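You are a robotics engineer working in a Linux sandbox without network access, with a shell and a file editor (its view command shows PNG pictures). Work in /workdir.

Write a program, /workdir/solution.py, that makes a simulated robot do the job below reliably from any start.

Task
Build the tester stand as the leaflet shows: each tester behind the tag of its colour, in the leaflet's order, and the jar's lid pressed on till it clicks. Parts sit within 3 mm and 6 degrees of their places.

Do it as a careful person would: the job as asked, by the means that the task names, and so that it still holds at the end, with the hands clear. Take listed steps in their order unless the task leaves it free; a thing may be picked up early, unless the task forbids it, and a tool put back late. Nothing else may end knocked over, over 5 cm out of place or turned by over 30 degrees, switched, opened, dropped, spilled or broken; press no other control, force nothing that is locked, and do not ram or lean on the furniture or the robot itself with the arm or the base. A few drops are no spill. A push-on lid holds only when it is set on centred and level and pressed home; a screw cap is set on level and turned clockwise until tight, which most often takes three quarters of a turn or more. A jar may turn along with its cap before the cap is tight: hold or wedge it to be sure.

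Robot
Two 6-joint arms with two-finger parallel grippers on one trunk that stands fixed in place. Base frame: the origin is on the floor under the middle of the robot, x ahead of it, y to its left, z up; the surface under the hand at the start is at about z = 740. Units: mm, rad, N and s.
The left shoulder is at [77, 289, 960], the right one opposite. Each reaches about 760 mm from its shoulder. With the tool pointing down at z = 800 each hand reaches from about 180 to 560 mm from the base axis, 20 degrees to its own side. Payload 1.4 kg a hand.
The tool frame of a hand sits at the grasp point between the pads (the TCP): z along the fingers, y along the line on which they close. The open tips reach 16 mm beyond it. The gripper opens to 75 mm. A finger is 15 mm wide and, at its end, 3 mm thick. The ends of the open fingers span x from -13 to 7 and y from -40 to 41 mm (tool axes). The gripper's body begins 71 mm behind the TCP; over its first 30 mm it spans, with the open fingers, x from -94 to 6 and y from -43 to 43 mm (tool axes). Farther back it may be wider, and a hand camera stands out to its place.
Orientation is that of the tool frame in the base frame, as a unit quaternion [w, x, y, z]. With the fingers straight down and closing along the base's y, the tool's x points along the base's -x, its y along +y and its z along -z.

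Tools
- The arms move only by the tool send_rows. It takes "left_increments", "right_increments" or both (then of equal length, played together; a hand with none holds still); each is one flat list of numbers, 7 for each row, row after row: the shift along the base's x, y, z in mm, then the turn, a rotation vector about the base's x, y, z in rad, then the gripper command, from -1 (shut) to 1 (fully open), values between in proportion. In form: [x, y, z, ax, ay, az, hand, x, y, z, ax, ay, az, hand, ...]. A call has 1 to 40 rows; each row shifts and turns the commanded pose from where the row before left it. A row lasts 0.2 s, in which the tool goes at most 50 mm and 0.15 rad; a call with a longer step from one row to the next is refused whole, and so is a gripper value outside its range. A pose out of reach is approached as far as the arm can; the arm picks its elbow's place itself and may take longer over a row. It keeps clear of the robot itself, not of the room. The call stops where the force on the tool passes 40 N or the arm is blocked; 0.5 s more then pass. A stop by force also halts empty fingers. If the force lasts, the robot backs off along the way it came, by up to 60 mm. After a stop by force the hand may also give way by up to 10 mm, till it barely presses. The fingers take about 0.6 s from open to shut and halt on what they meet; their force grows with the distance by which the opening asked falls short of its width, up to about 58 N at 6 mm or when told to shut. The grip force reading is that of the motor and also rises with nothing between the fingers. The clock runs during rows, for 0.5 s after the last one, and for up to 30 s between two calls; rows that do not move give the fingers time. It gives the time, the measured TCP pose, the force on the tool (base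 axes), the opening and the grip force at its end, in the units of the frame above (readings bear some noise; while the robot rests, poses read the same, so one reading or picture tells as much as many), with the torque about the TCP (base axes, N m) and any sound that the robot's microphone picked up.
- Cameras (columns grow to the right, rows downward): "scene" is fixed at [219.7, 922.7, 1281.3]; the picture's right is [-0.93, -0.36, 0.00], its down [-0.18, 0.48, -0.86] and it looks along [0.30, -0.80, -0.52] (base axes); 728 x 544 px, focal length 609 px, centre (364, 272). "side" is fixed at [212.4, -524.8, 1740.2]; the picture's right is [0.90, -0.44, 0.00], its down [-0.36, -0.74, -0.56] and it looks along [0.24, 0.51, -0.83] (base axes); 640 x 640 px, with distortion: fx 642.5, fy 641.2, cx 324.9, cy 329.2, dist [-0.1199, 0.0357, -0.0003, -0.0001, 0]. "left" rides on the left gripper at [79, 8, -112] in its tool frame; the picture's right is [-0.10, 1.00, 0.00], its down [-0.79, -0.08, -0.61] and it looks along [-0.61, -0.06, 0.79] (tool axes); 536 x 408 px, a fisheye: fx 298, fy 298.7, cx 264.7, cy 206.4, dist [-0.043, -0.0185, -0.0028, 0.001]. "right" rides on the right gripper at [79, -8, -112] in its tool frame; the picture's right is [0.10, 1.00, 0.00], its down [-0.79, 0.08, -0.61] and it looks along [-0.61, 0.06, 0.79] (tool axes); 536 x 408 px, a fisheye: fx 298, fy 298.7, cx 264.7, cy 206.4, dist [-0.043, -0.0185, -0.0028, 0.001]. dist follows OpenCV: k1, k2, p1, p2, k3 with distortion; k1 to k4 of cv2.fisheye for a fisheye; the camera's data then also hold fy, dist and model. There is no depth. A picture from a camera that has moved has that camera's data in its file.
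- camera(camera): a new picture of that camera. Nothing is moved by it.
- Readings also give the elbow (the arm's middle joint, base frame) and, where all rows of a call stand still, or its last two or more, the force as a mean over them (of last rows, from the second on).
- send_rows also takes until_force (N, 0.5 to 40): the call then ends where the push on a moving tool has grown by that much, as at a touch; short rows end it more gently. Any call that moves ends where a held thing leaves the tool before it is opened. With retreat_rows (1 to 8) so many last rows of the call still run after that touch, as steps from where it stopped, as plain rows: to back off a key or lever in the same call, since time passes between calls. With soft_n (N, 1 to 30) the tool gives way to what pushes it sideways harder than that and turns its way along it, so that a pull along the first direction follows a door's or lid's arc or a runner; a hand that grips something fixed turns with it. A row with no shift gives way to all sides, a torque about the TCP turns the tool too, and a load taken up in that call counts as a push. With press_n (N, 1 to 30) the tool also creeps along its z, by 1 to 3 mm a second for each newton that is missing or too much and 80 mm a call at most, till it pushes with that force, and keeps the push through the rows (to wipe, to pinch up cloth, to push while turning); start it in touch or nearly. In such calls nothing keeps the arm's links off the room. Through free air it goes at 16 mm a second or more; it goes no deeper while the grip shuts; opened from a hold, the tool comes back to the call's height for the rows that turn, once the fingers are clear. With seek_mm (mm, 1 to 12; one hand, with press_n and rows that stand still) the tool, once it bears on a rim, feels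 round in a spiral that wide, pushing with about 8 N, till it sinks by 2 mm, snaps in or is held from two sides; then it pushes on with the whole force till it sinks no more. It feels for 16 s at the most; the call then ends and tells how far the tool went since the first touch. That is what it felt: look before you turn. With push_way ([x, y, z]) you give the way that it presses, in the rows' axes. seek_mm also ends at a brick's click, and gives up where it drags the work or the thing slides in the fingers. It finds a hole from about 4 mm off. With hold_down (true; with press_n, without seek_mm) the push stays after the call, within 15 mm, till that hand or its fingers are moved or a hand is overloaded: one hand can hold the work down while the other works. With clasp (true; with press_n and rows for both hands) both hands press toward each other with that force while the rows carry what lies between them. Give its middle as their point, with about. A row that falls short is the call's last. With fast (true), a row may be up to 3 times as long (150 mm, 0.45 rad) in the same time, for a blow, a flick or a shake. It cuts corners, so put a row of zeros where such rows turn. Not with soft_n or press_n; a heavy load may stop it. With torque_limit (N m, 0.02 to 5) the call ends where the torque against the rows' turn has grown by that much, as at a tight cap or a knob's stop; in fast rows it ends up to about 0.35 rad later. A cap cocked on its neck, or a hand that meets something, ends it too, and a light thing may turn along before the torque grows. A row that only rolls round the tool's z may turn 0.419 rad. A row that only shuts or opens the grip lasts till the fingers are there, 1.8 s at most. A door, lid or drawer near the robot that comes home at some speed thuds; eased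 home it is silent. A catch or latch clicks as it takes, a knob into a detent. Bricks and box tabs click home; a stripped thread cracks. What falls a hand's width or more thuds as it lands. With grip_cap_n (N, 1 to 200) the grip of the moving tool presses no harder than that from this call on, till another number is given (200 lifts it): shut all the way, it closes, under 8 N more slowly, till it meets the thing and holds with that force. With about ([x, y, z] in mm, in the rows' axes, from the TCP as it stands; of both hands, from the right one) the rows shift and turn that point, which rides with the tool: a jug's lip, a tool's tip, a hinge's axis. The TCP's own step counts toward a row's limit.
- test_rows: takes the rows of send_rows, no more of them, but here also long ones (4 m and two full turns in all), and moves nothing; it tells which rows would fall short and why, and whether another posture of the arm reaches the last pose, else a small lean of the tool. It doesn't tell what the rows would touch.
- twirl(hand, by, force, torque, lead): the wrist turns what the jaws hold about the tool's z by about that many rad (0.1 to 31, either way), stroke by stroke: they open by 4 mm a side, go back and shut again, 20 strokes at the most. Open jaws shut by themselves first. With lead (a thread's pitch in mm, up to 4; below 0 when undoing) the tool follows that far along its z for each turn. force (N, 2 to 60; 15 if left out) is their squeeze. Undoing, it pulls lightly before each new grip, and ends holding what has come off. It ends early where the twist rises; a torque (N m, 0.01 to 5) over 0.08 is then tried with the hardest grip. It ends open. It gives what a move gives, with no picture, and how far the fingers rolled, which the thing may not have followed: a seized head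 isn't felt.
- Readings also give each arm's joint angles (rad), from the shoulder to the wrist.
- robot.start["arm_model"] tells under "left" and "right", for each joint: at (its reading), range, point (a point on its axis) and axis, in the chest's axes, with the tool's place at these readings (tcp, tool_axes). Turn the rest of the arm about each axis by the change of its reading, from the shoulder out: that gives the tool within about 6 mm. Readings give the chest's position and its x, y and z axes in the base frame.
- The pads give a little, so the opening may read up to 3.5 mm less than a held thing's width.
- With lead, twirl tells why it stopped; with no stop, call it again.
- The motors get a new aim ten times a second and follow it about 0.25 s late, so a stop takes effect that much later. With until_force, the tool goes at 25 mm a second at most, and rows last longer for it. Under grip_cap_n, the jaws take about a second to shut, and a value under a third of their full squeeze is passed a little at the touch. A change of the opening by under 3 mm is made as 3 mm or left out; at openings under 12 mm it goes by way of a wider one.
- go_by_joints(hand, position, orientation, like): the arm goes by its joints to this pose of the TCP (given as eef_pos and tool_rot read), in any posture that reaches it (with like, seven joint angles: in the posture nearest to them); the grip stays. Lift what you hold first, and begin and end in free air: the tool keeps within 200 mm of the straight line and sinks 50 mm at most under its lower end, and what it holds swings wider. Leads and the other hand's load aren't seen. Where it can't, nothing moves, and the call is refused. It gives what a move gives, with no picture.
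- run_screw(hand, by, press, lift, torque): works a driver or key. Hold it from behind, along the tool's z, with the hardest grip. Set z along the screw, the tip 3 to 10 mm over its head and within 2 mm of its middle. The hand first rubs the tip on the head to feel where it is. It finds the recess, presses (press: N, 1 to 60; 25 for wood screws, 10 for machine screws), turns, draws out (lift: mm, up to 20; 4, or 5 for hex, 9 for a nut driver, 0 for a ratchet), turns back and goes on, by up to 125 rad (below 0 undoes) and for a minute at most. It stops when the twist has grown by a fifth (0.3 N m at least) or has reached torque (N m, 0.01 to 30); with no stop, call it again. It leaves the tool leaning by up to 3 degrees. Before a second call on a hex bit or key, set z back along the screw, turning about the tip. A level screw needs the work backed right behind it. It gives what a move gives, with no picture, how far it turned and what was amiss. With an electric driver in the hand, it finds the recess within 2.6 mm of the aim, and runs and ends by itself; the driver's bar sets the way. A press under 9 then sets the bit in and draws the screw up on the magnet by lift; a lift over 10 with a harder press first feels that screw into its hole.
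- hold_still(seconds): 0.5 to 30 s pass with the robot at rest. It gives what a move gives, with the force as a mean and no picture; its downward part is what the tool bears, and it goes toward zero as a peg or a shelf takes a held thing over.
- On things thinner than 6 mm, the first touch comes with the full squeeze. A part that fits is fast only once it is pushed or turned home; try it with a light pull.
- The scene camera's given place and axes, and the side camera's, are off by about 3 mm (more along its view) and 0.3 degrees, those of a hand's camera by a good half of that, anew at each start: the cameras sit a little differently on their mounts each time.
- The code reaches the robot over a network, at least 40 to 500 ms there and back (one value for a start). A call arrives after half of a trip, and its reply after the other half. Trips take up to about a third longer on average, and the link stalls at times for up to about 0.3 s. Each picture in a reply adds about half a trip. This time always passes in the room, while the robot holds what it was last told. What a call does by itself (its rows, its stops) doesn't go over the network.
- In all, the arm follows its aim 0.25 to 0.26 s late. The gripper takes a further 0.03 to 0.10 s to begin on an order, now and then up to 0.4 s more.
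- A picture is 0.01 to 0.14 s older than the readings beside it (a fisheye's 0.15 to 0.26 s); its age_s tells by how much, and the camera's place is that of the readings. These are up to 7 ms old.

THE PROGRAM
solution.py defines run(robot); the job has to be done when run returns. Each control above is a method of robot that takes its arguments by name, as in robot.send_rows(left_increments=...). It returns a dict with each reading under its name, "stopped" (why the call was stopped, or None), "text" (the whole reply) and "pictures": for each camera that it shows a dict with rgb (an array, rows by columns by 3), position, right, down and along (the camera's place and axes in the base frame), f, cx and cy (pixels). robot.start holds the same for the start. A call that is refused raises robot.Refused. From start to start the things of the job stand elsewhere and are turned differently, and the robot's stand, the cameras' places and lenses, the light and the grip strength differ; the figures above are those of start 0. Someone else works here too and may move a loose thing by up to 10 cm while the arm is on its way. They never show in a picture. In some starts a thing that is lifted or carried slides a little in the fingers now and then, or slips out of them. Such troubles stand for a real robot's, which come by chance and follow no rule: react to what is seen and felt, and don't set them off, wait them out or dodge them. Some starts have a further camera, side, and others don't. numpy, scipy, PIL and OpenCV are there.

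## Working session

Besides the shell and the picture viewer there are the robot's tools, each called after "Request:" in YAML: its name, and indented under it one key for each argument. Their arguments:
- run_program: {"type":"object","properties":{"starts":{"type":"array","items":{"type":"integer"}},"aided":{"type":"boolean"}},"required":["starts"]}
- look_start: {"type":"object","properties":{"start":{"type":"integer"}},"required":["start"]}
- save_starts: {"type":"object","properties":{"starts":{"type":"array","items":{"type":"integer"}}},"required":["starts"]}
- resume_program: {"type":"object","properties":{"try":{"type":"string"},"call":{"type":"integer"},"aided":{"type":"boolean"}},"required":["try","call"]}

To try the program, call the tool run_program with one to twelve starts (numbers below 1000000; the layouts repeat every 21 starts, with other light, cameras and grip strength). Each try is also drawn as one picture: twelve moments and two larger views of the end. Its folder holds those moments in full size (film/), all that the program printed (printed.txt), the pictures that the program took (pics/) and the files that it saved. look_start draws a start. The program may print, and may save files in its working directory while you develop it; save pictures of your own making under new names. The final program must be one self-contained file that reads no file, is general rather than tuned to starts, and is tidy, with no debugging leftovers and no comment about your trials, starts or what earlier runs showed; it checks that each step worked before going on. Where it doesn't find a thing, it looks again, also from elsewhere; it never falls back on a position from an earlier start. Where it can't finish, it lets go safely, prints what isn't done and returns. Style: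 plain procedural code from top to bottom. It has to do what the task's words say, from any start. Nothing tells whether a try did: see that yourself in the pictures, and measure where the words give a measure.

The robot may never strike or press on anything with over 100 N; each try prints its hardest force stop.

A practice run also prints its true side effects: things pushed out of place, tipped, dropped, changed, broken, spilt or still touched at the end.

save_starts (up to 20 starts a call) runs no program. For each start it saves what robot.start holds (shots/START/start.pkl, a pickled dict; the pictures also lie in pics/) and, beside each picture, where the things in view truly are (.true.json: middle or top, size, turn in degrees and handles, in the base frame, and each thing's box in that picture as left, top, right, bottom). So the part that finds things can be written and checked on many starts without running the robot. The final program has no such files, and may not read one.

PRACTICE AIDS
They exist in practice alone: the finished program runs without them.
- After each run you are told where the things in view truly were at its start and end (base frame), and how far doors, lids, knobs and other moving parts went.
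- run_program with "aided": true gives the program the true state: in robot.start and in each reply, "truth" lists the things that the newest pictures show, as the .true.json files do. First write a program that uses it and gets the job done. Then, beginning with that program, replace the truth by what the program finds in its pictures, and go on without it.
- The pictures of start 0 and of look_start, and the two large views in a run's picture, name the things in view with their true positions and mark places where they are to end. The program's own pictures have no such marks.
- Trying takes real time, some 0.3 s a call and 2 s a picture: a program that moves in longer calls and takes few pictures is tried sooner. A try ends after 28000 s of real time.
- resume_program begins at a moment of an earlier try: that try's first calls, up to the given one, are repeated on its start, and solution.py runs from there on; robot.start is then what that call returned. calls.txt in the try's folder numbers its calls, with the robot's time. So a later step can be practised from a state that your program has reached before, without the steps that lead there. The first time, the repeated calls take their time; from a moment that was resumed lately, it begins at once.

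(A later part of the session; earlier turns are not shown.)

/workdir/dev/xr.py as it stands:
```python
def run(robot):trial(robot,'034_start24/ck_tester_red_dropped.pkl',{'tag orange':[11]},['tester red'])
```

Request:
run_program:
  starts: [40,41,42,43,44,45,46,47,48,49,50,51]
  aided: false

```text
start 40: the program ran to its end; ended at 1297 s after 758 calls; force stops 0; side effects: none; picture: runs/037_start40/film.png
truly, at the start (base frame, mm): pink stone plinth middle [526.0, 166.0, 750.0], turned -176.0 degrees; stepped side middle [586.0, 496.0, 825.0], turned 3.0 degrees; stepped side middle [629.0, 497.0, 825.0], turned 3.0 degrees; wooden step middle [406.0, 433.0, 754.0], turned -87.0 degrees; wooden step middle [482.0, 436.0, 754.0], turned -87.0 degrees; name board middle [544.0, 439.0, 778.0], turned -87.0 degrees; red scent tag middle [470.0, -115.0, 763.0], turned -87.0 degrees; red tester middle [588.0, -179.0, 784.0], turned -87.0 degrees; orange scent tag middle [478.0, -255.0, 763.0], turned -87.0 degrees; orange tester middle [644.0, -106.0, 784.0], turned -87.0 degrees; yellow scent tag middle [430.0, -117.0, 763.0], turned -87.0 degrees; yellow tester middle [648.0, -176.0, 784.0], turned -87.0 degrees; green scent tag middle [474.0, -185.0, 763.0], turned -87.0 degrees; green tester middle [592.0, -249.0, 784.0], turned -87.0 degrees; blue scent tag middle [438.0, -257.0, 763.0], turned -87.0 degrees; blue tester middle [652.0, -246.0, 784.0], turned -87.0 degrees
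truly, at the end (base frame, mm): pink stone plinth middle [401.0, 122.0, 750.0], turned -46.0 degrees; stepped side middle [487.0, 73.0, 825.0], turned -46.0 degrees; stepped side middle [355.0, 210.0, 825.0], turned -46.0 degrees; wooden step middle [432.0, 152.0, 832.0], turned -46.0 degrees; wooden step middle [396.0, 117.0, 798.0], turned -46.0 degrees; name board middle [457.0, 176.0, 905.0], turned -46.0 degrees; red scent tag middle [381.0, 182.0, 846.0], turned -46.0 degrees; red tester middle [398.0, 199.0, 864.0], turned -56.0 degrees; orange scent tag middle [420.0, 141.0, 846.0], turned -46.0 degrees; orange tester middle [438.0, 157.0, 864.0], turned -55.0 degrees; yellow scent tag middle [461.0, 99.0, 846.0], turned -46.0 degrees; yellow tester middle [478.0, 115.0, 864.0], turned -55.0 degrees; green scent tag middle [345.0, 148.0, 812.0], turned -46.0 degrees; green tester middle [361.0, 163.0, 830.0], turned -35.0 degrees; blue scent tag middle [385.0, 106.0, 812.0], turned -46.0 degrees; blue tester middle [401.0, 122.0, 830.0], turned -41.0 degrees
Trying again, as the tag blue does not go in.
Trying again, as the tester green has slid in the fingers.
The tester stand is built.

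start 41: the program ran to its end; ended at 1183 s after 660 calls; force stops 0; side effects: none; picture: runs/037_start41/film.png
truly, at the start (base frame, mm): pink stone plinth middle [494.0, 23.0, 750.0], turned -21.0 degrees; stepped side middle [621.0, 392.0, 825.0], turned -2.0 degrees; stepped side middle [664.0, 391.0, 825.0], turned -2.0 degrees; wooden step middle [312.0, 368.0, 748.0], turned 110.0 degrees; wooden step middle [512.0, 340.0, 754.0], turned -92.0 degrees; name board middle [574.0, 338.0, 778.0], turned -92.0 degrees; red scent tag middle [481.0, -228.0, 763.0], turned -95.0 degrees; red tester middle [588.0, -308.0, 784.0], turned -95.0 degrees; orange scent tag middle [468.0, -367.0, 763.0], turned -95.0 degrees; orange tester middle [654.0, -244.0, 784.0], turned -95.0 degrees; yellow scent tag middle [441.0, -224.0, 763.0], turned -95.0 degrees; yellow tester middle [647.0, -313.0, 784.0], turned -95.0 degrees; green scent tag middle [474.0, -297.0, 763.0], turned -95.0 degrees; green tester middle [581.0, -378.0, 784.0], turned -95.0 degrees; blue scent tag middle [428.0, -363.0, 763.0], turned -95.0 degrees; blue tester middle [641.0, -383.0, 784.0], turned -95.0 degrees
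truly, at the end (base frame, mm): pink stone plinth middle [416.0, 30.0, 750.0], turned -40.0 degrees; stepped side middle [506.0, -9.0, 825.0], turned -40.0 degrees; stepped side middle [361.0, 113.0, 825.0], turned -40.0 degrees; wooden step middle [443.0, 63.0, 832.0], turned -40.0 degrees; wooden step middle [410.0, 25.0, 798.0], turned -40.0 degrees; name board middle [466.0, 91.0, 905.0], turned -40.0 degrees; red scent tag middle [388.0, 88.0, 846.0], turned -39.0 degrees; red tester middle [403.0, 105.0, 864.0], turned -46.0 degrees; orange scent tag middle [433.0, 51.0, 846.0], turned -40.0 degrees; orange tester middle [448.0, 69.0, 864.0], turned -57.0 degrees; yellow scent tag middle [477.0, 14.0, 846.0], turned -40.0 degrees; yellow tester middle [493.0, 32.0, 864.0], turned -45.0 degrees; green scent tag middle [356.0, 50.0, 812.0], turned -40.0 degrees; green tester middle [371.0, 67.0, 830.0], turned -37.0 degrees; blue scent tag middle [400.0, 13.0, 812.0], turned -40.0 degrees; blue tester middle [415.0, 30.0, 830.0], turned -44.0 degrees
The tester stand is built.

start 42: the program ran to its end; ended at 1253 s after 723 calls; force stops 0; side effects: none; picture: runs/037_start42/film.png
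truly, at the start (base frame, mm): pink stone plinth middle [520.0, 94.0, 750.0], turned 31.0 degrees; stepped side middle [619.0, 451.0, 825.0], turned 4.0 degrees; stepped side middle [662.0, 454.0, 825.0], turned 4.0 degrees; wooden step middle [320.0, 409.0, 748.0], turned -101.0 degrees; wooden step middle [516.0, 389.0, 754.0], turned -86.0 degrees; name board middle [578.0, 393.0, 778.0], turned -86.0 degrees; red scent tag middle [475.0, -191.0, 763.0], turned -95.0 degrees; red tester middle [583.0, -270.0, 784.0], turned -95.0 degrees; orange scent tag middle [463.0, -331.0, 763.0], turned -95.0 degrees; orange tester middle [649.0, -206.0, 784.0], turned -95.0 degrees; yellow scent tag middle [435.0, -188.0, 763.0], turned -95.0 degrees; yellow tester middle [643.0, -275.0, 784.0], turned -95.0 degrees; green scent tag middle [469.0, -261.0, 763.0], turned -95.0 degrees; green tester middle [577.0, -340.0, 784.0], turned -95.0 degrees; blue scent tag middle [424.0, -327.0, 763.0], turned -95.0 degrees; blue tester middle [637.0, -345.0, 784.0], turned -95.0 degrees
truly, at the end (base frame, mm): pink stone plinth middle [411.0, 68.0, 750.0], turned -35.0 degrees; stepped side middle [504.0, 36.0, 825.0], turned -35.0 degrees; stepped side middle [349.0, 146.0, 825.0], turned -35.0 degrees; wooden step middle [406.0, 63.0, 798.0], turned -35.0 degrees; wooden step middle [435.0, 103.0, 832.0], turned -35.0 degrees; name board middle [455.0, 132.0, 905.0], turned -35.0 degrees; red scent tag middle [378.0, 123.0, 846.0], turned -35.0 degrees; red tester middle [391.0, 143.0, 864.0], turned -45.0 degrees; orange scent tag middle [425.0, 90.0, 846.0], turned -35.0 degrees; orange tester middle [438.0, 109.0, 864.0], turned -45.0 degrees; yellow scent tag middle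 [473.0, 57.0, 846.0], turned -35.0 degrees; yellow tester middle [486.0, 75.0, 864.0], turned -44.0 degrees; green scent tag middle [349.0, 83.0, 812.0], turned -35.0 degrees; green tester middle [363.0, 102.0, 830.0], turned -37.0 degrees; blue scent tag middle [397.0, 50.0, 812.0], turned -35.0 degrees; blue tester middle [409.0, 69.0, 830.0], turned -44.0 degrees
Trying again, as the step 1 slipped out of the fingers.
The tester stand is built.

start 43: the program ran to its end; ended at 1364 s after 700 calls; force stops 0; side effects: none; picture: runs/037_start43/film.png
truly, at the start (base frame, mm): pink stone plinth middle [500.0, 124.0, 750.0], turned -5.0 degrees; stepped side middle [622.0, 446.0, 825.0], turned 2.0 degrees; stepped side middle [665.0, 447.0, 825.0], turned 2.0 degrees; wooden step middle [440.0, 386.0, 754.0], turned -88.0 degrees; wooden step middle [516.0, 388.0, 754.0], turned -88.0 degrees; name board middle [578.0, 390.0, 778.0], turned -88.0 degrees; red scent tag middle [473.0, -114.0, 763.0], turned -90.0 degrees; red tester middle [586.0, -185.0, 784.0], turned -90.0 degrees; orange scent tag middle [472.0, -254.0, 763.0], turned -90.0 degrees; orange tester middle [647.0, -115.0, 784.0], turned -90.0 degrees; yellow scent tag middle [433.0, -114.0, 763.0], turned -90.0 degrees; yellow tester middle [646.0, -185.0, 784.0], turned -90.0 degrees; green scent tag middle [472.0, -184.0, 763.0], turned -90.0 degrees; green tester middle [586.0, -255.0, 784.0], turned -90.0 degrees; blue scent tag middle [432.0, -254.0, 763.0], turned -90.0 degrees; blue tester middle [646.0, -255.0, 784.0], turned -90.0 degrees
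truly, at the end (base frame, mm): pink stone plinth middle [400.0, 122.0, 750.0], turned -36.0 degrees; stepped side middle [493.0, 89.0, 825.0], turned -36.0 degrees; stepped side middle [339.0, 200.0, 825.0], turned -36.0 degrees; wooden step middle [395.0, 116.0, 798.0], turned -36.0 degrees; wooden step middle [425.0, 157.0, 832.0], turned -36.0 degrees; name board middle [445.0, 185.0, 905.0], turned -36.0 degrees; red scent tag middle [368.0, 178.0, 846.0], turned -36.0 degrees; red tester middle [382.0, 197.0, 864.0], turned -45.0 degrees; orange scent tag middle [416.0, 144.0, 846.0], turned -36.0 degrees; orange tester middle [430.0, 163.0, 864.0], turned -55.0 degrees; yellow scent tag middle [463.0, 110.0, 846.0], turned -36.0 degrees; yellow tester middle [477.0, 129.0, 864.0], turned -55.0 degrees; green scent tag middle [338.0, 137.0, 812.0], turned -36.0 degrees; green tester middle [352.0, 155.0, 830.0], turned -39.0 degrees; blue scent tag middle [385.0, 103.0, 812.0], turned -36.0 degrees; blue tester middle [399.0, 122.0, 830.0], turned -44.0 degrees
The tester stand is built.

start 44: the program ran to its end; ended at 730 s after 222 calls; force stops 0; side effects: none; picture: runs/037_start44/film.png
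truly, at the start (base frame, mm): pink stone plinth middle [520.0, 186.0, 750.0], turned 179.0 degrees; stepped side middle [601.0, 568.0, 825.0], turned 7.0 degrees; stepped side middle [643.0, 573.0, 825.0], turned 7.0 degrees; wooden step middle [426.0, 491.0, 754.0], turned -83.0 degrees; wooden step middle [501.0, 500.0, 754.0], turned -83.0 degrees; name board middle [563.0, 508.0, 778.0], turned -83.0 degrees; red scent tag middle [480.0, -58.0, 763.0], turned -92.0 degrees; red tester middle [592.0, -131.0, 784.0], turned -92.0 degrees; orange scent tag middle [476.0, -198.0, 763.0], turned -92.0 degrees; orange tester middle [654.0, -63.0, 784.0], turned -92.0 degrees; yellow scent tag middle [440.0, -56.0, 763.0], turned -92.0 degrees; yellow tester middle [652.0, -133.0, 784.0], turned -92.0 degrees; green scent tag middle [478.0, -128.0, 763.0], turned -92.0 degrees; green tester middle [590.0, -201.0, 784.0], turned -92.0 degrees; blue scent tag middle [436.0, -196.0, 763.0], turned -92.0 degrees; blue tester middle [650.0, -202.0, 784.0], turned -92.0 degrees
truly, at the end (base frame, mm): pink stone plinth middle [397.0, 175.0, 750.0], turned -56.0 degrees; stepped side middle [473.0, 112.0, 825.0], turned -56.0 degrees; stepped side middle [367.0, 269.0, 825.0], turned -56.0 degrees; wooden step middle [426.0, 491.0, 754.0], turned -83.0 degrees; wooden step middle [527.0, 516.0, 754.0], turned -83.0 degrees; name board middle [564.0, 508.0, 778.0], turned -83.0 degrees; red scent tag middle [480.0, -58.0, 763.0], turned -92.0 degrees; red tester middle [592.0, -131.0, 784.0], turned -92.0 degrees; orange scent tag middle [476.0, -198.0, 763.0], turned -92.0 degrees; orange tester middle [654.0, -63.0, 784.0], turned -92.0 degrees; yellow scent tag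 middle [440.0, -56.0, 763.0], turned -92.0 degrees; yellow tester middle [652.0, -133.0, 784.0], turned -92.0 degrees; green scent tag middle [478.0, -128.0, 763.0], turned -92.0 degrees; green tester middle [590.0, -201.0, 784.0], turned -92.0 degrees; blue scent tag middle [436.0, -196.0, 763.0], turned -92.0 degrees; blue tester middle [650.0, -202.0, 784.0], turned -92.0 degrees
Trying again, as the fingers missed the plinth.
Trying again, as the fingers missed the step 1.
Trying again, as the step 1 lies out of reach.
Trying again, as the step 1 lies out of reach.
Trying again, as the step 1 lies out of reach.
Trying again, as the step 1 lies out of reach.
Trying again, as the step 1 lies out of reach.
Trying again, as the step 1 lies out of reach.
Trying again, as the step 1 lies out of reach.
Trying again, as the step 1 lies out of reach.
Trying again, as the step 1 lies out of reach.
Stopped, as the step 1 could not be put in its place. Not done: step 1, step 2, board, tag red, tag orange, tag yellow, tag green, tag blue, tag purple, tester red, tester orange, tester yellow, tester green, tester blue, tester purple, cup, jar, lid, last check.

start 45: the program ran to its end; ended at 1325 s after 714 calls; force stops 0; side effects: none; picture: runs/037_start45/film.png
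truly, at the start (base frame, mm): pink stone plinth middle [522.0, 127.0, 750.0], turned 37.0 degrees; stepped side middle [578.0, 501.0, 825.0], turned -3.0 degrees; stepped side middle [621.0, 498.0, 825.0], turned -3.0 degrees; wooden step middle [392.0, 457.0, 754.0], turned -93.0 degrees; wooden step middle [468.0, 452.0, 754.0], turned -93.0 degrees; name board middle [530.0, 449.0, 778.0], turned -93.0 degrees; red scent tag middle [471.0, -109.0, 763.0], turned -89.0 degrees; red tester middle [587.0, -177.0, 784.0], turned -89.0 degrees; orange scent tag middle [474.0, -249.0, 763.0], turned -89.0 degrees; orange tester middle [645.0, -106.0, 784.0], turned -89.0 degrees; yellow scent tag middle [431.0, -110.0, 763.0], turned -89.0 degrees; yellow tester middle [647.0, -176.0, 784.0], turned -89.0 degrees; green scent tag middle [473.0, -179.0, 763.0], turned -89.0 degrees; green tester middle [588.0, -247.0, 784.0], turned -89.0 degrees; blue scent tag middle [434.0, -250.0, 763.0], turned -89.0 degrees; blue tester middle [648.0, -246.0, 784.0], turned -89.0 degrees
truly, at the end (base frame, mm): pink stone plinth middle [410.0, 146.0, 750.0], turned -40.0 degrees; stepped side middle [500.0, 107.0, 825.0], turned -40.0 degrees; stepped side middle [355.0, 229.0, 825.0], turned -40.0 degrees; wooden step middle [438.0, 179.0, 832.0], turned -40.0 degrees; wooden step middle [405.0, 141.0, 798.0], turned -40.0 degrees; name board middle [460.0, 207.0, 905.0], turned -40.0 degrees; red scent tag middle [383.0, 204.0, 846.0], turned -40.0 degrees; red tester middle [398.0, 223.0, 864.0], turned -45.0 degrees; orange scent tag middle [427.0, 168.0, 846.0], turned -40.0 degrees; orange tester middle [443.0, 185.0, 864.0], turned -55.0 degrees; yellow scent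 tag middle [472.0, 130.0, 846.0], turned -40.0 degrees; yellow tester middle [488.0, 148.0, 864.0], turned -54.0 degrees; green scent tag middle [350.0, 165.0, 812.0], turned -40.0 degrees; green tester middle [365.0, 183.0, 830.0], turned -39.0 degrees; blue scent tag middle [395.0, 128.0, 812.0], turned -40.0 degrees; blue tester middle [410.0, 146.0, 830.0], turned -43.0 degrees
Trying again, as the tag green does not go in.
The tester stand is built.

start 46: the program ran to its end; ended at 1234 s after 713 calls; force stops 0; side effects: none; picture: runs/037_start46/film.png
truly, at the start (base frame, mm): pink stone plinth middle [544.0, 119.0, 750.0], turned 62.0 degrees; stepped side middle [614.0, 479.0, 825.0], turned 2.0 degrees; stepped side middle [657.0, 480.0, 825.0], turned 2.0 degrees; wooden step middle [292.0, 381.0, 748.0], turned 85.0 degrees; wooden step middle [509.0, 421.0, 754.0], turned -88.0 degrees; name board middle [571.0, 423.0, 778.0], turned -88.0 degrees; red scent tag middle [485.0, -169.0, 763.0], turned -88.0 degrees; red tester middle [601.0, -236.0, 784.0], turned -88.0 degrees; orange scent tag middle [490.0, -309.0, 763.0], turned -88.0 degrees; orange tester middle [659.0, -164.0, 784.0], turned -88.0 degrees; yellow scent tag middle [445.0, -171.0, 763.0], turned -88.0 degrees; yellow tester middle [661.0, -234.0, 784.0], turned -88.0 degrees; green scent tag middle [487.0, -239.0, 763.0], turned -88.0 degrees; green tester middle [604.0, -306.0, 784.0], turned -88.0 degrees; blue scent tag middle [450.0, -311.0, 763.0], turned -88.0 degrees; blue tester middle [664.0, -304.0, 784.0], turned -88.0 degrees
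truly, at the end (base frame, mm): pink stone plinth middle [411.0, 102.0, 750.0], turned -41.0 degrees; stepped side middle [500.0, 60.0, 825.0], turned -41.0 degrees; stepped side middle [357.0, 185.0, 825.0], turned -41.0 degrees; wooden step middle [439.0, 134.0, 832.0], turned -41.0 degrees; wooden step middle [406.0, 96.0, 798.0], turned -41.0 degrees; name board middle [461.0, 161.0, 905.0], turned -41.0 degrees; red scent tag middle [384.0, 159.0, 846.0], turned -41.0 degrees; red tester middle [400.0, 177.0, 864.0], turned -41.0 degrees; orange scent tag middle [429.0, 122.0, 846.0], turned -41.0 degrees; orange tester middle [444.0, 139.0, 864.0], turned -52.0 degrees; yellow scent tag middle [472.0, 84.0, 846.0], turned -41.0 degrees; yellow tester middle [488.0, 102.0, 864.0], turned -52.0 degrees; green scent tag middle [352.0, 121.0, 812.0], turned -41.0 degrees; green tester middle [367.0, 139.0, 830.0], turned -30.0 degrees; blue scent tag middle [396.0, 84.0, 812.0], turned -40.0 degrees; blue tester middle [411.0, 101.0, 830.0], turned -39.0 degrees
Trying again, as the fingers missed the plinth.
The tester stand is built.

start 47: the program ran to its end; ended at 1315 s after 677 calls; force stops 0; side effects: none; picture: runs/037_start47/film.png
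truly, at the start (base frame, mm): pink stone plinth middle [499.0, 75.0, 750.0], turned -137.0 degrees; stepped side middle [596.0, 457.0, 825.0], turned 5.0 degrees; stepped side middle [638.0, 460.0, 825.0], turned 5.0 degrees; wooden step middle [418.0, 387.0, 754.0], turned -85.0 degrees; wooden step middle [493.0, 393.0, 754.0], turned -85.0 degrees; name board middle [555.0, 398.0, 778.0], turned -85.0 degrees; red scent tag middle [465.0, -155.0, 763.0], turned -90.0 degrees; red tester middle [579.0, -225.0, 784.0], turned -90.0 degrees; orange scent tag middle [465.0, -295.0, 763.0], turned -90.0 degrees; orange tester middle [639.0, -155.0, 784.0], turned -90.0 degrees; yellow scent tag middle [425.0, -155.0, 763.0], turned -90.0 degrees; yellow tester middle [639.0, -225.0, 784.0], turned -90.0 degrees; green scent tag middle [465.0, -225.0, 763.0], turned -90.0 degrees; green tester middle [579.0, -295.0, 784.0], turned -90.0 degrees; blue scent tag middle [425.0, -295.0, 763.0], turned -90.0 degrees; blue tester middle [639.0, -295.0, 784.0], turned -90.0 degrees
truly, at the end (base frame, mm): pink stone plinth middle [414.0, 73.0, 750.0], turned -40.0 degrees; stepped side middle [504.0, 32.0, 825.0], turned -40.0 degrees; stepped side middle [359.0, 155.0, 825.0], turned -40.0 degrees; wooden step middle [442.0, 105.0, 832.0], turned -40.0 degrees; wooden step middle [408.0, 67.0, 798.0], turned -40.0 degrees; name board middle [464.0, 132.0, 905.0], turned -40.0 degrees; red scent tag middle [387.0, 130.0, 846.0], turned -40.0 degrees; red tester middle [402.0, 148.0, 864.0], turned -46.0 degrees; orange scent tag middle [431.0, 93.0, 846.0], turned -40.0 degrees; orange tester middle [447.0, 111.0, 864.0], turned -56.0 degrees; yellow scent tag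 middle [476.0, 55.0, 846.0], turned -40.0 degrees; yellow tester middle [491.0, 73.0, 864.0], turned -44.0 degrees; green scent tag middle [354.0, 93.0, 812.0], turned -40.0 degrees; green tester middle [369.0, 110.0, 830.0], turned -38.0 degrees; blue scent tag middle [398.0, 55.0, 812.0], turned -40.0 degrees; blue tester middle [413.0, 73.0, 830.0], turned -44.0 degrees
The tester stand is built.

start 48: the program ran to its end; ended at 1229 s after 694 calls; force stops 0; side effects: none; picture: runs/037_start48/film.png
truly, at the start (base frame, mm): pink stone plinth middle [506.0, 126.0, 750.0], turned 36.0 degrees; stepped side middle [616.0, 504.0, 825.0], turned 2.0 degrees; stepped side middle [659.0, 506.0, 825.0], turned 2.0 degrees; wooden step middle [315.0, 421.0, 748.0], turned -99.0 degrees; wooden step middle [511.0, 444.0, 754.0], turned -88.0 degrees; name board middle [573.0, 447.0, 778.0], turned -88.0 degrees; red scent tag middle [503.0, -164.0, 763.0], turned -91.0 degrees; red tester middle [616.0, -235.0, 784.0], turned -91.0 degrees; orange scent tag middle [501.0, -304.0, 763.0], turned -91.0 degrees; orange tester middle [677.0, -166.0, 784.0], turned -91.0 degrees; yellow scent tag middle [463.0, -163.0, 763.0], turned -91.0 degrees; yellow tester middle [676.0, -236.0, 784.0], turned -91.0 degrees; green scent tag middle [502.0, -234.0, 763.0], turned -91.0 degrees; green tester middle [615.0, -305.0, 784.0], turned -91.0 degrees; blue scent tag middle [461.0, -303.0, 763.0], turned -91.0 degrees; blue tester middle [675.0, -306.0, 784.0], turned -91.0 degrees
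truly, at the end (base frame, mm): pink stone plinth middle [407.0, 115.0, 750.0], turned -36.0 degrees; stepped side middle [500.0, 81.0, 825.0], turned -36.0 degrees; stepped side middle [347.0, 193.0, 825.0], turned -36.0 degrees; wooden step middle [403.0, 109.0, 798.0], turned -36.0 degrees; wooden step middle [433.0, 150.0, 832.0], turned -36.0 degrees; name board middle [453.0, 178.0, 905.0], turned -36.0 degrees; red scent tag middle [377.0, 171.0, 846.0], turned -36.0 degrees; red tester middle [390.0, 190.0, 864.0], turned -42.0 degrees; orange scent tag middle [423.0, 137.0, 846.0], turned -36.0 degrees; orange tester middle [438.0, 155.0, 864.0], turned -53.0 degrees; yellow scent tag middle [471.0, 102.0, 846.0], turned -36.0 degrees; yellow tester middle [484.0, 121.0, 864.0], turned -52.0 degrees; green scent tag middle [347.0, 131.0, 812.0], turned -36.0 degrees; green tester middle [360.0, 149.0, 830.0], turned -35.0 degrees; blue scent tag middle [393.0, 96.0, 812.0], turned -36.0 degrees; blue tester middle [407.0, 115.0, 830.0], turned -40.0 degrees
Trying again, as the left hand was stopped on its way.
The tester stand is built.

start 49: the program ran to its end; ended at 1350 s after 737 calls; force stops 0; side effects: none; picture: runs/037_start49/film.png
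truly, at the start (base frame, mm): pink stone plinth middle [472.0, 35.0, 750.0], turned 121.0 degrees; stepped side middle [582.0, 401.0, 825.0], turned 4.0 degrees; stepped side middle [625.0, 404.0, 825.0], turned 4.0 degrees; wooden step middle [404.0, 332.0, 754.0], turned -86.0 degrees; wooden step middle [479.0, 338.0, 754.0], turned -86.0 degrees; name board middle [541.0, 342.0, 778.0], turned -86.0 degrees; red scent tag middle [485.0, -230.0, 763.0], turned -93.0 degrees; red tester middle [594.0, -306.0, 784.0], turned -93.0 degrees; orange scent tag middle [476.0, -370.0, 763.0], turned -93.0 degrees; orange tester middle [658.0, -240.0, 784.0], turned -93.0 degrees; yellow scent tag middle [445.0, -227.0, 763.0], turned -93.0 degrees; yellow tester middle [654.0, -310.0, 784.0], turned -93.0 degrees; green scent tag middle [480.0, -300.0, 763.0], turned -93.0 degrees; green tester middle [590.0, -376.0, 784.0], turned -93.0 degrees; blue scent tag middle [436.0, -367.0, 763.0], turned -93.0 degrees; blue tester middle [650.0, -380.0, 784.0], turned -93.0 degrees
truly, at the end (base frame, mm): pink stone plinth middle [414.0, 22.0, 750.0], turned -40.0 degrees; stepped side middle [504.0, -18.0, 825.0], turned -40.0 degrees; stepped side middle [360.0, 105.0, 825.0], turned -40.0 degrees; wooden step middle [442.0, 55.0, 832.0], turned -40.0 degrees; wooden step middle [409.0, 17.0, 798.0], turned -40.0 degrees; name board middle [464.0, 82.0, 905.0], turned -40.0 degrees; red scent tag middle [387.0, 80.0, 846.0], turned -40.0 degrees; red tester middle [403.0, 98.0, 864.0], turned -45.0 degrees; orange scent tag middle [432.0, 43.0, 846.0], turned -40.0 degrees; orange tester middle [447.0, 61.0, 864.0], turned -55.0 degrees; yellow scent tag middle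 [476.0, 5.0, 846.0], turned -40.0 degrees; yellow tester middle [491.0, 23.0, 864.0], turned -44.0 degrees; green scent tag middle [354.0, 42.0, 812.0], turned -40.0 degrees; green tester middle [369.0, 60.0, 830.0], turned -34.0 degrees; blue scent tag middle [398.0, 5.0, 812.0], turned -40.0 degrees; blue tester middle [413.0, 23.0, 830.0], turned -43.0 degrees
Trying again, as the plinth is not where it was.
The tester stand is built.

start 50: the program ran to its end; ended at 741 s after 345 calls; force stops 0; side effects: none; picture: runs/037_start50/film.png
truly, at the start (base frame, mm): pink stone plinth middle [536.0, 120.0, 750.0], turned 100.0 degrees; stepped side middle [617.0, 469.0, 825.0], turned -4.0 degrees; stepped side middle [660.0, 466.0, 825.0], turned -4.0 degrees; wooden step middle [430.0, 427.0, 754.0], turned -94.0 degrees; wooden step middle [506.0, 422.0, 754.0], turned -94.0 degrees; name board middle [568.0, 417.0, 778.0], turned -94.0 degrees; red scent tag middle [476.0, -118.0, 763.0], turned -91.0 degrees; red tester middle [589.0, -190.0, 784.0], turned -91.0 degrees; orange scent tag middle [474.0, -257.0, 763.0], turned -91.0 degrees; orange tester middle [650.0, -121.0, 784.0], turned -91.0 degrees; yellow scent tag middle [436.0, -117.0, 763.0], turned -91.0 degrees; yellow tester middle [649.0, -191.0, 784.0], turned -91.0 degrees; green scent tag middle [475.0, -188.0, 763.0], turned -91.0 degrees; green tester middle [588.0, -259.0, 784.0], turned -91.0 degrees; blue scent tag middle [434.0, -257.0, 763.0], turned -91.0 degrees; blue tester middle [648.0, -261.0, 784.0], turned -91.0 degrees
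truly, at the end (base frame, mm): pink stone plinth middle [409.0, 123.0, 750.0], turned -36.0 degrees; stepped side middle [503.0, 90.0, 825.0], turned -36.0 degrees; stepped side middle [350.0, 202.0, 825.0], turned -36.0 degrees; wooden step middle [429.0, 426.0, 754.0], turned -94.0 degrees; wooden step middle [406.0, 118.0, 798.0], turned -36.0 degrees; name board middle [572.0, 417.0, 778.0], turned -94.0 degrees; red scent tag middle [476.0, -118.0, 763.0], turned -91.0 degrees; red tester middle [589.0, -190.0, 784.0], turned -91.0 degrees; orange scent tag middle [474.0, -257.0, 763.0], turned -91.0 degrees; orange tester middle [650.0, -121.0, 784.0], turned -91.0 degrees; yellow scent tag middle [436.0, -117.0, 763.0], turned -91.0 degrees; yellow tester middle [649.0, -191.0, 784.0], turned -91.0 degrees; green scent tag middle [475.0, -188.0, 763.0], turned -91.0 degrees; green tester middle [588.0, -259.0, 784.0], turned -91.0 degrees; blue scent tag middle [434.0, -257.0, 763.0], turned -91.0 degrees; blue tester middle [648.0, -261.0, 784.0], turned -91.0 degrees
Trying again, as the fingers missed the plinth.
Trying again, as the fingers missed the step 2.
Trying again, as the fingers missed the step 2.
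Trying again, as the fingers missed the step 2.
Trying again, as the fingers missed the step 2.
Trying again, as the fingers missed the step 2.
Trying again, as the fingers missed the step 2.
Trying again, as the fingers missed the step 2.
Trying again, as the fingers missed the step 2.
Trying again, as the fingers missed the step 2.
Trying again, as the fingers missed the step 2.
Stopped, as the step 2 could not be put in its place. Not done: step 2, board, tag red, tag orange, tag yellow, tag green, tag blue, tag purple, tester red, tester orange, tester yellow, tester green, tester blue, tester purple, cup, jar, lid, last check.

start 51: the program ran to its end; ended at 1282 s after 789 calls; force stops 0; side effects: none; picture: runs/037_start51/film.png
truly, at the start (base frame, mm): pink stone plinth middle [527.0, 28.0, 750.0], turned -41.0 degrees; stepped side middle [583.0, 449.0, 825.0], turned 9.0 degrees; stepped side middle [625.0, 456.0, 825.0], turned 9.0 degrees; wooden step middle [410.0, 367.0, 754.0], turned -81.0 degrees; wooden step middle [485.0, 378.0, 754.0], turned -81.0 degrees; name board middle [547.0, 388.0, 778.0], turned -81.0 degrees; red scent tag middle [465.0, -205.0, 763.0], turned -90.0 degrees; red tester middle [579.0, -275.0, 784.0], turned -90.0 degrees; orange scent tag middle [465.0, -345.0, 763.0], turned -90.0 degrees; orange tester middle [639.0, -205.0, 784.0], turned -90.0 degrees; yellow scent tag middle [425.0, -205.0, 763.0], turned -90.0 degrees; yellow tester middle [639.0, -275.0, 784.0], turned -90.0 degrees; green scent tag middle [465.0, -275.0, 763.0], turned -90.0 degrees; green tester middle [579.0, -345.0, 784.0], turned -90.0 degrees; blue scent tag middle [425.0, -345.0, 763.0], turned -90.0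 degrees; blue tester middle [639.0, -345.0, 784.0], turned -90.0 degrees
truly, at the end (base frame, mm): pink stone plinth middle [398.0, 43.0, 750.0], turned -42.0 degrees; stepped side middle [488.0, 1.0, 825.0], turned -42.0 degrees; stepped side middle [346.0, 127.0, 825.0], turned -42.0 degrees; wooden step middle [427.0, 76.0, 832.0], turned -42.0 degrees; wooden step middle [394.0, 39.0, 798.0], turned -42.0 degrees; name board middle [451.0, 102.0, 905.0], turned -42.0 degrees; red scent tag middle [373.0, 103.0, 846.0], turned -41.0 degrees; red tester middle [340.0, -102.0, 776.0], turned -26.0 degrees; orange scent tag middle [417.0, 65.0, 846.0], turned -42.0 degrees; orange tester middle [639.0, -205.0, 784.0], turned -90.0 degrees; yellow scent tag middle [460.0, 26.0, 846.0], turned -42.0 degrees; yellow tester middle [639.0, -275.0, 784.0], turned -90.0 degrees; green scent tag middle [340.0, 65.0, 812.0], turned -41.0 degrees; green tester middle [579.0, -345.0, 784.0], turned -90.0 degrees; blue scent tag middle [384.0, 27.0, 812.0], turned -42.0 degrees; blue tester middle [639.0, -345.0, 784.0], turned -90.0 degrees
Trying again, as the tester red does not go in.
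Trying again, as the tester red does not go in.
Trying again, as the tester red does not go in.
Trying again, as the tester red does not go in.
Trying again, as the tester red does not go in.
Trying again, as the tester red does not go in.
Trying again, as the tester red does not go in.
Trying again, as the tester red does not go in.
Trying again, as the tester red does not go in.
Trying again, as the tester red does not go in.
Stopped, as the tester red could not be put in its place. Not done: tester red, tester orange, tester yellow, tester green, tester blue, tester purple, cup, jar, lid, last check.
```

```bash
cd /workdir && ls runs | tail -15 && wc -l src/*.py && cat b.sh lg.sh tr.sh mk.sh
```

```text
036_start35
036_start36
036_start6
037_start40
037_start41
037_start42
037_start43
037_start44
037_start45
037_start46
037_start47
037_start48
037_start49
037_start50
037_start51
   113 src/dev.py
   208 src/p1_geo.py
   220 src/p2_model.py
   382 src/p3_sight.py
   314 src/p4_arm.py
   292 src/p5_find.py
   311 src/p6_plan.py
   342 src/p7_hand.py
   178 src/p8_drag.py
    66 src/p9_job.py
  2426 total
#!/bin/sh
cat src/p[0-9]*.py src/dev.py "$@" > solution.py && python -c "import ast;ast.parse(open('solution.py').read())"
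#!/bin/sh
# lg.sh RUN[_startN] PATTERN-to-drop [from-call]
grep -hEv "KEYS|${2:-checkpoint}" runs/$1/log.txt | sed -E "s/  +/ /g; s/\[ /[/g; s/ \]/]/g; s/array//; s/[{}']//g; s/ [0-9.]+s$//; s/^\[([0-9]+) [0-9]+s\]/\1/; s/([0-9]\.[0-9])[0-9]+/\1/g" | awk -v f=${3:-0} '$1>=f' | cut -c1-150
#!/bin/sh
# tr.sh RUN : troubles of a batch
grep -HE "TROUBLE|!!|RELAY|CRASH${2:+|$2}" runs/$1_*/log.txt | sed -E 's/runs.[0-9]+_start//; s/.log.txt:\[([0-9]+) [0-9]+s\]/ \1/; s/TROUBLE//; s/  +/ /g; s/([0-9]\.[0-9])[0-9]+/\1/g' | cut -c1-120 | awk '{k=$1" "$3$4$5$6$7; if(k!=p)print; p=k}'
#!/bin/sh
# mk.sh RUN_startN tag 'drops' ['names'] : dev build that resumes at a checkpoint
echo "def run(robot):trial(robot,'$1/ck_$2.pkl',$3,${4:-None})" > dev/xr.py; ./b.sh dev/xr.py
grep -h "checkpoint $(echo $2 | tr _ ' ') call" runs/$1/log.txt | tail -1
```

```bash
cd /workdir && cat src/p9_job.py
```

```text
# ----------------------------------------------------------------- the job

def build(hand, name):
    """Puts one part in its place, starting again from wherever a trouble leaves it."""
    for attempt in range(10):
        find_lost(BASES[name], name)
        try:
            take(hand, name, min(attempt, 3))
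            insert(hand, name)
            release(hand, name)
            return
        except Trouble as why:
            log('TROUBLE', why)
            print(f'Trying again, as {why}.')
    raise Trouble(f'the {name} could not be put in its place')


def survey():
    for name in [name for name, node in NODES.items() if node['lost']]:
        find(name)


def inspect():
    """Looks over the finished stand, and puts right the loose parts that have left their places."""
    points = apply(where('plinth'), list(itertools.product((-84, 0, 84), (-40, 45), (40, 100))))
    for hand in HANDS:
        watch(hand, points, stay=0)
    unsteady_frame(2)
    pics = [look(hand) for hand in HANDS]
    for name, hand, _, _ in build_order():
        if kind_of(name) in ('tag', 'tester', 'cup'):
            seen = max(fit(pic, [name]) for pic in pics)
            log('inspect', name, round(seen, 2))
            if seen < 0.5 and not sits(hand, name):
                build(hand, name)


def withdraw():
    """Sets down whatever is still held and takes the hands clear."""
    for hand in HANDS:
        try:
            if held(hand):
                set_down(hand, hand, held(hand))
            park(hand)
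        except Trouble as why:
            print(f'The {hand} hand could not be taken clear: {why}.')


def run(robot):
    connect(robot)
    declare_things()
    left_to_do = ['plinth', *BASES, 'last check']
    try:
        survey()
        bring_plinth()
        left_to_do.remove('plinth')
        for name, hand, _, _ in build_order():
            build(hand, name)
            left_to_do.remove(name)
        inspect()
        print('The tester stand is built.')
    except (Trouble, robot.Refused) as why:
        print(f'Stopped, as {why}. Not done: {", ".join(left_to_do)}.')
    withdraw()
```

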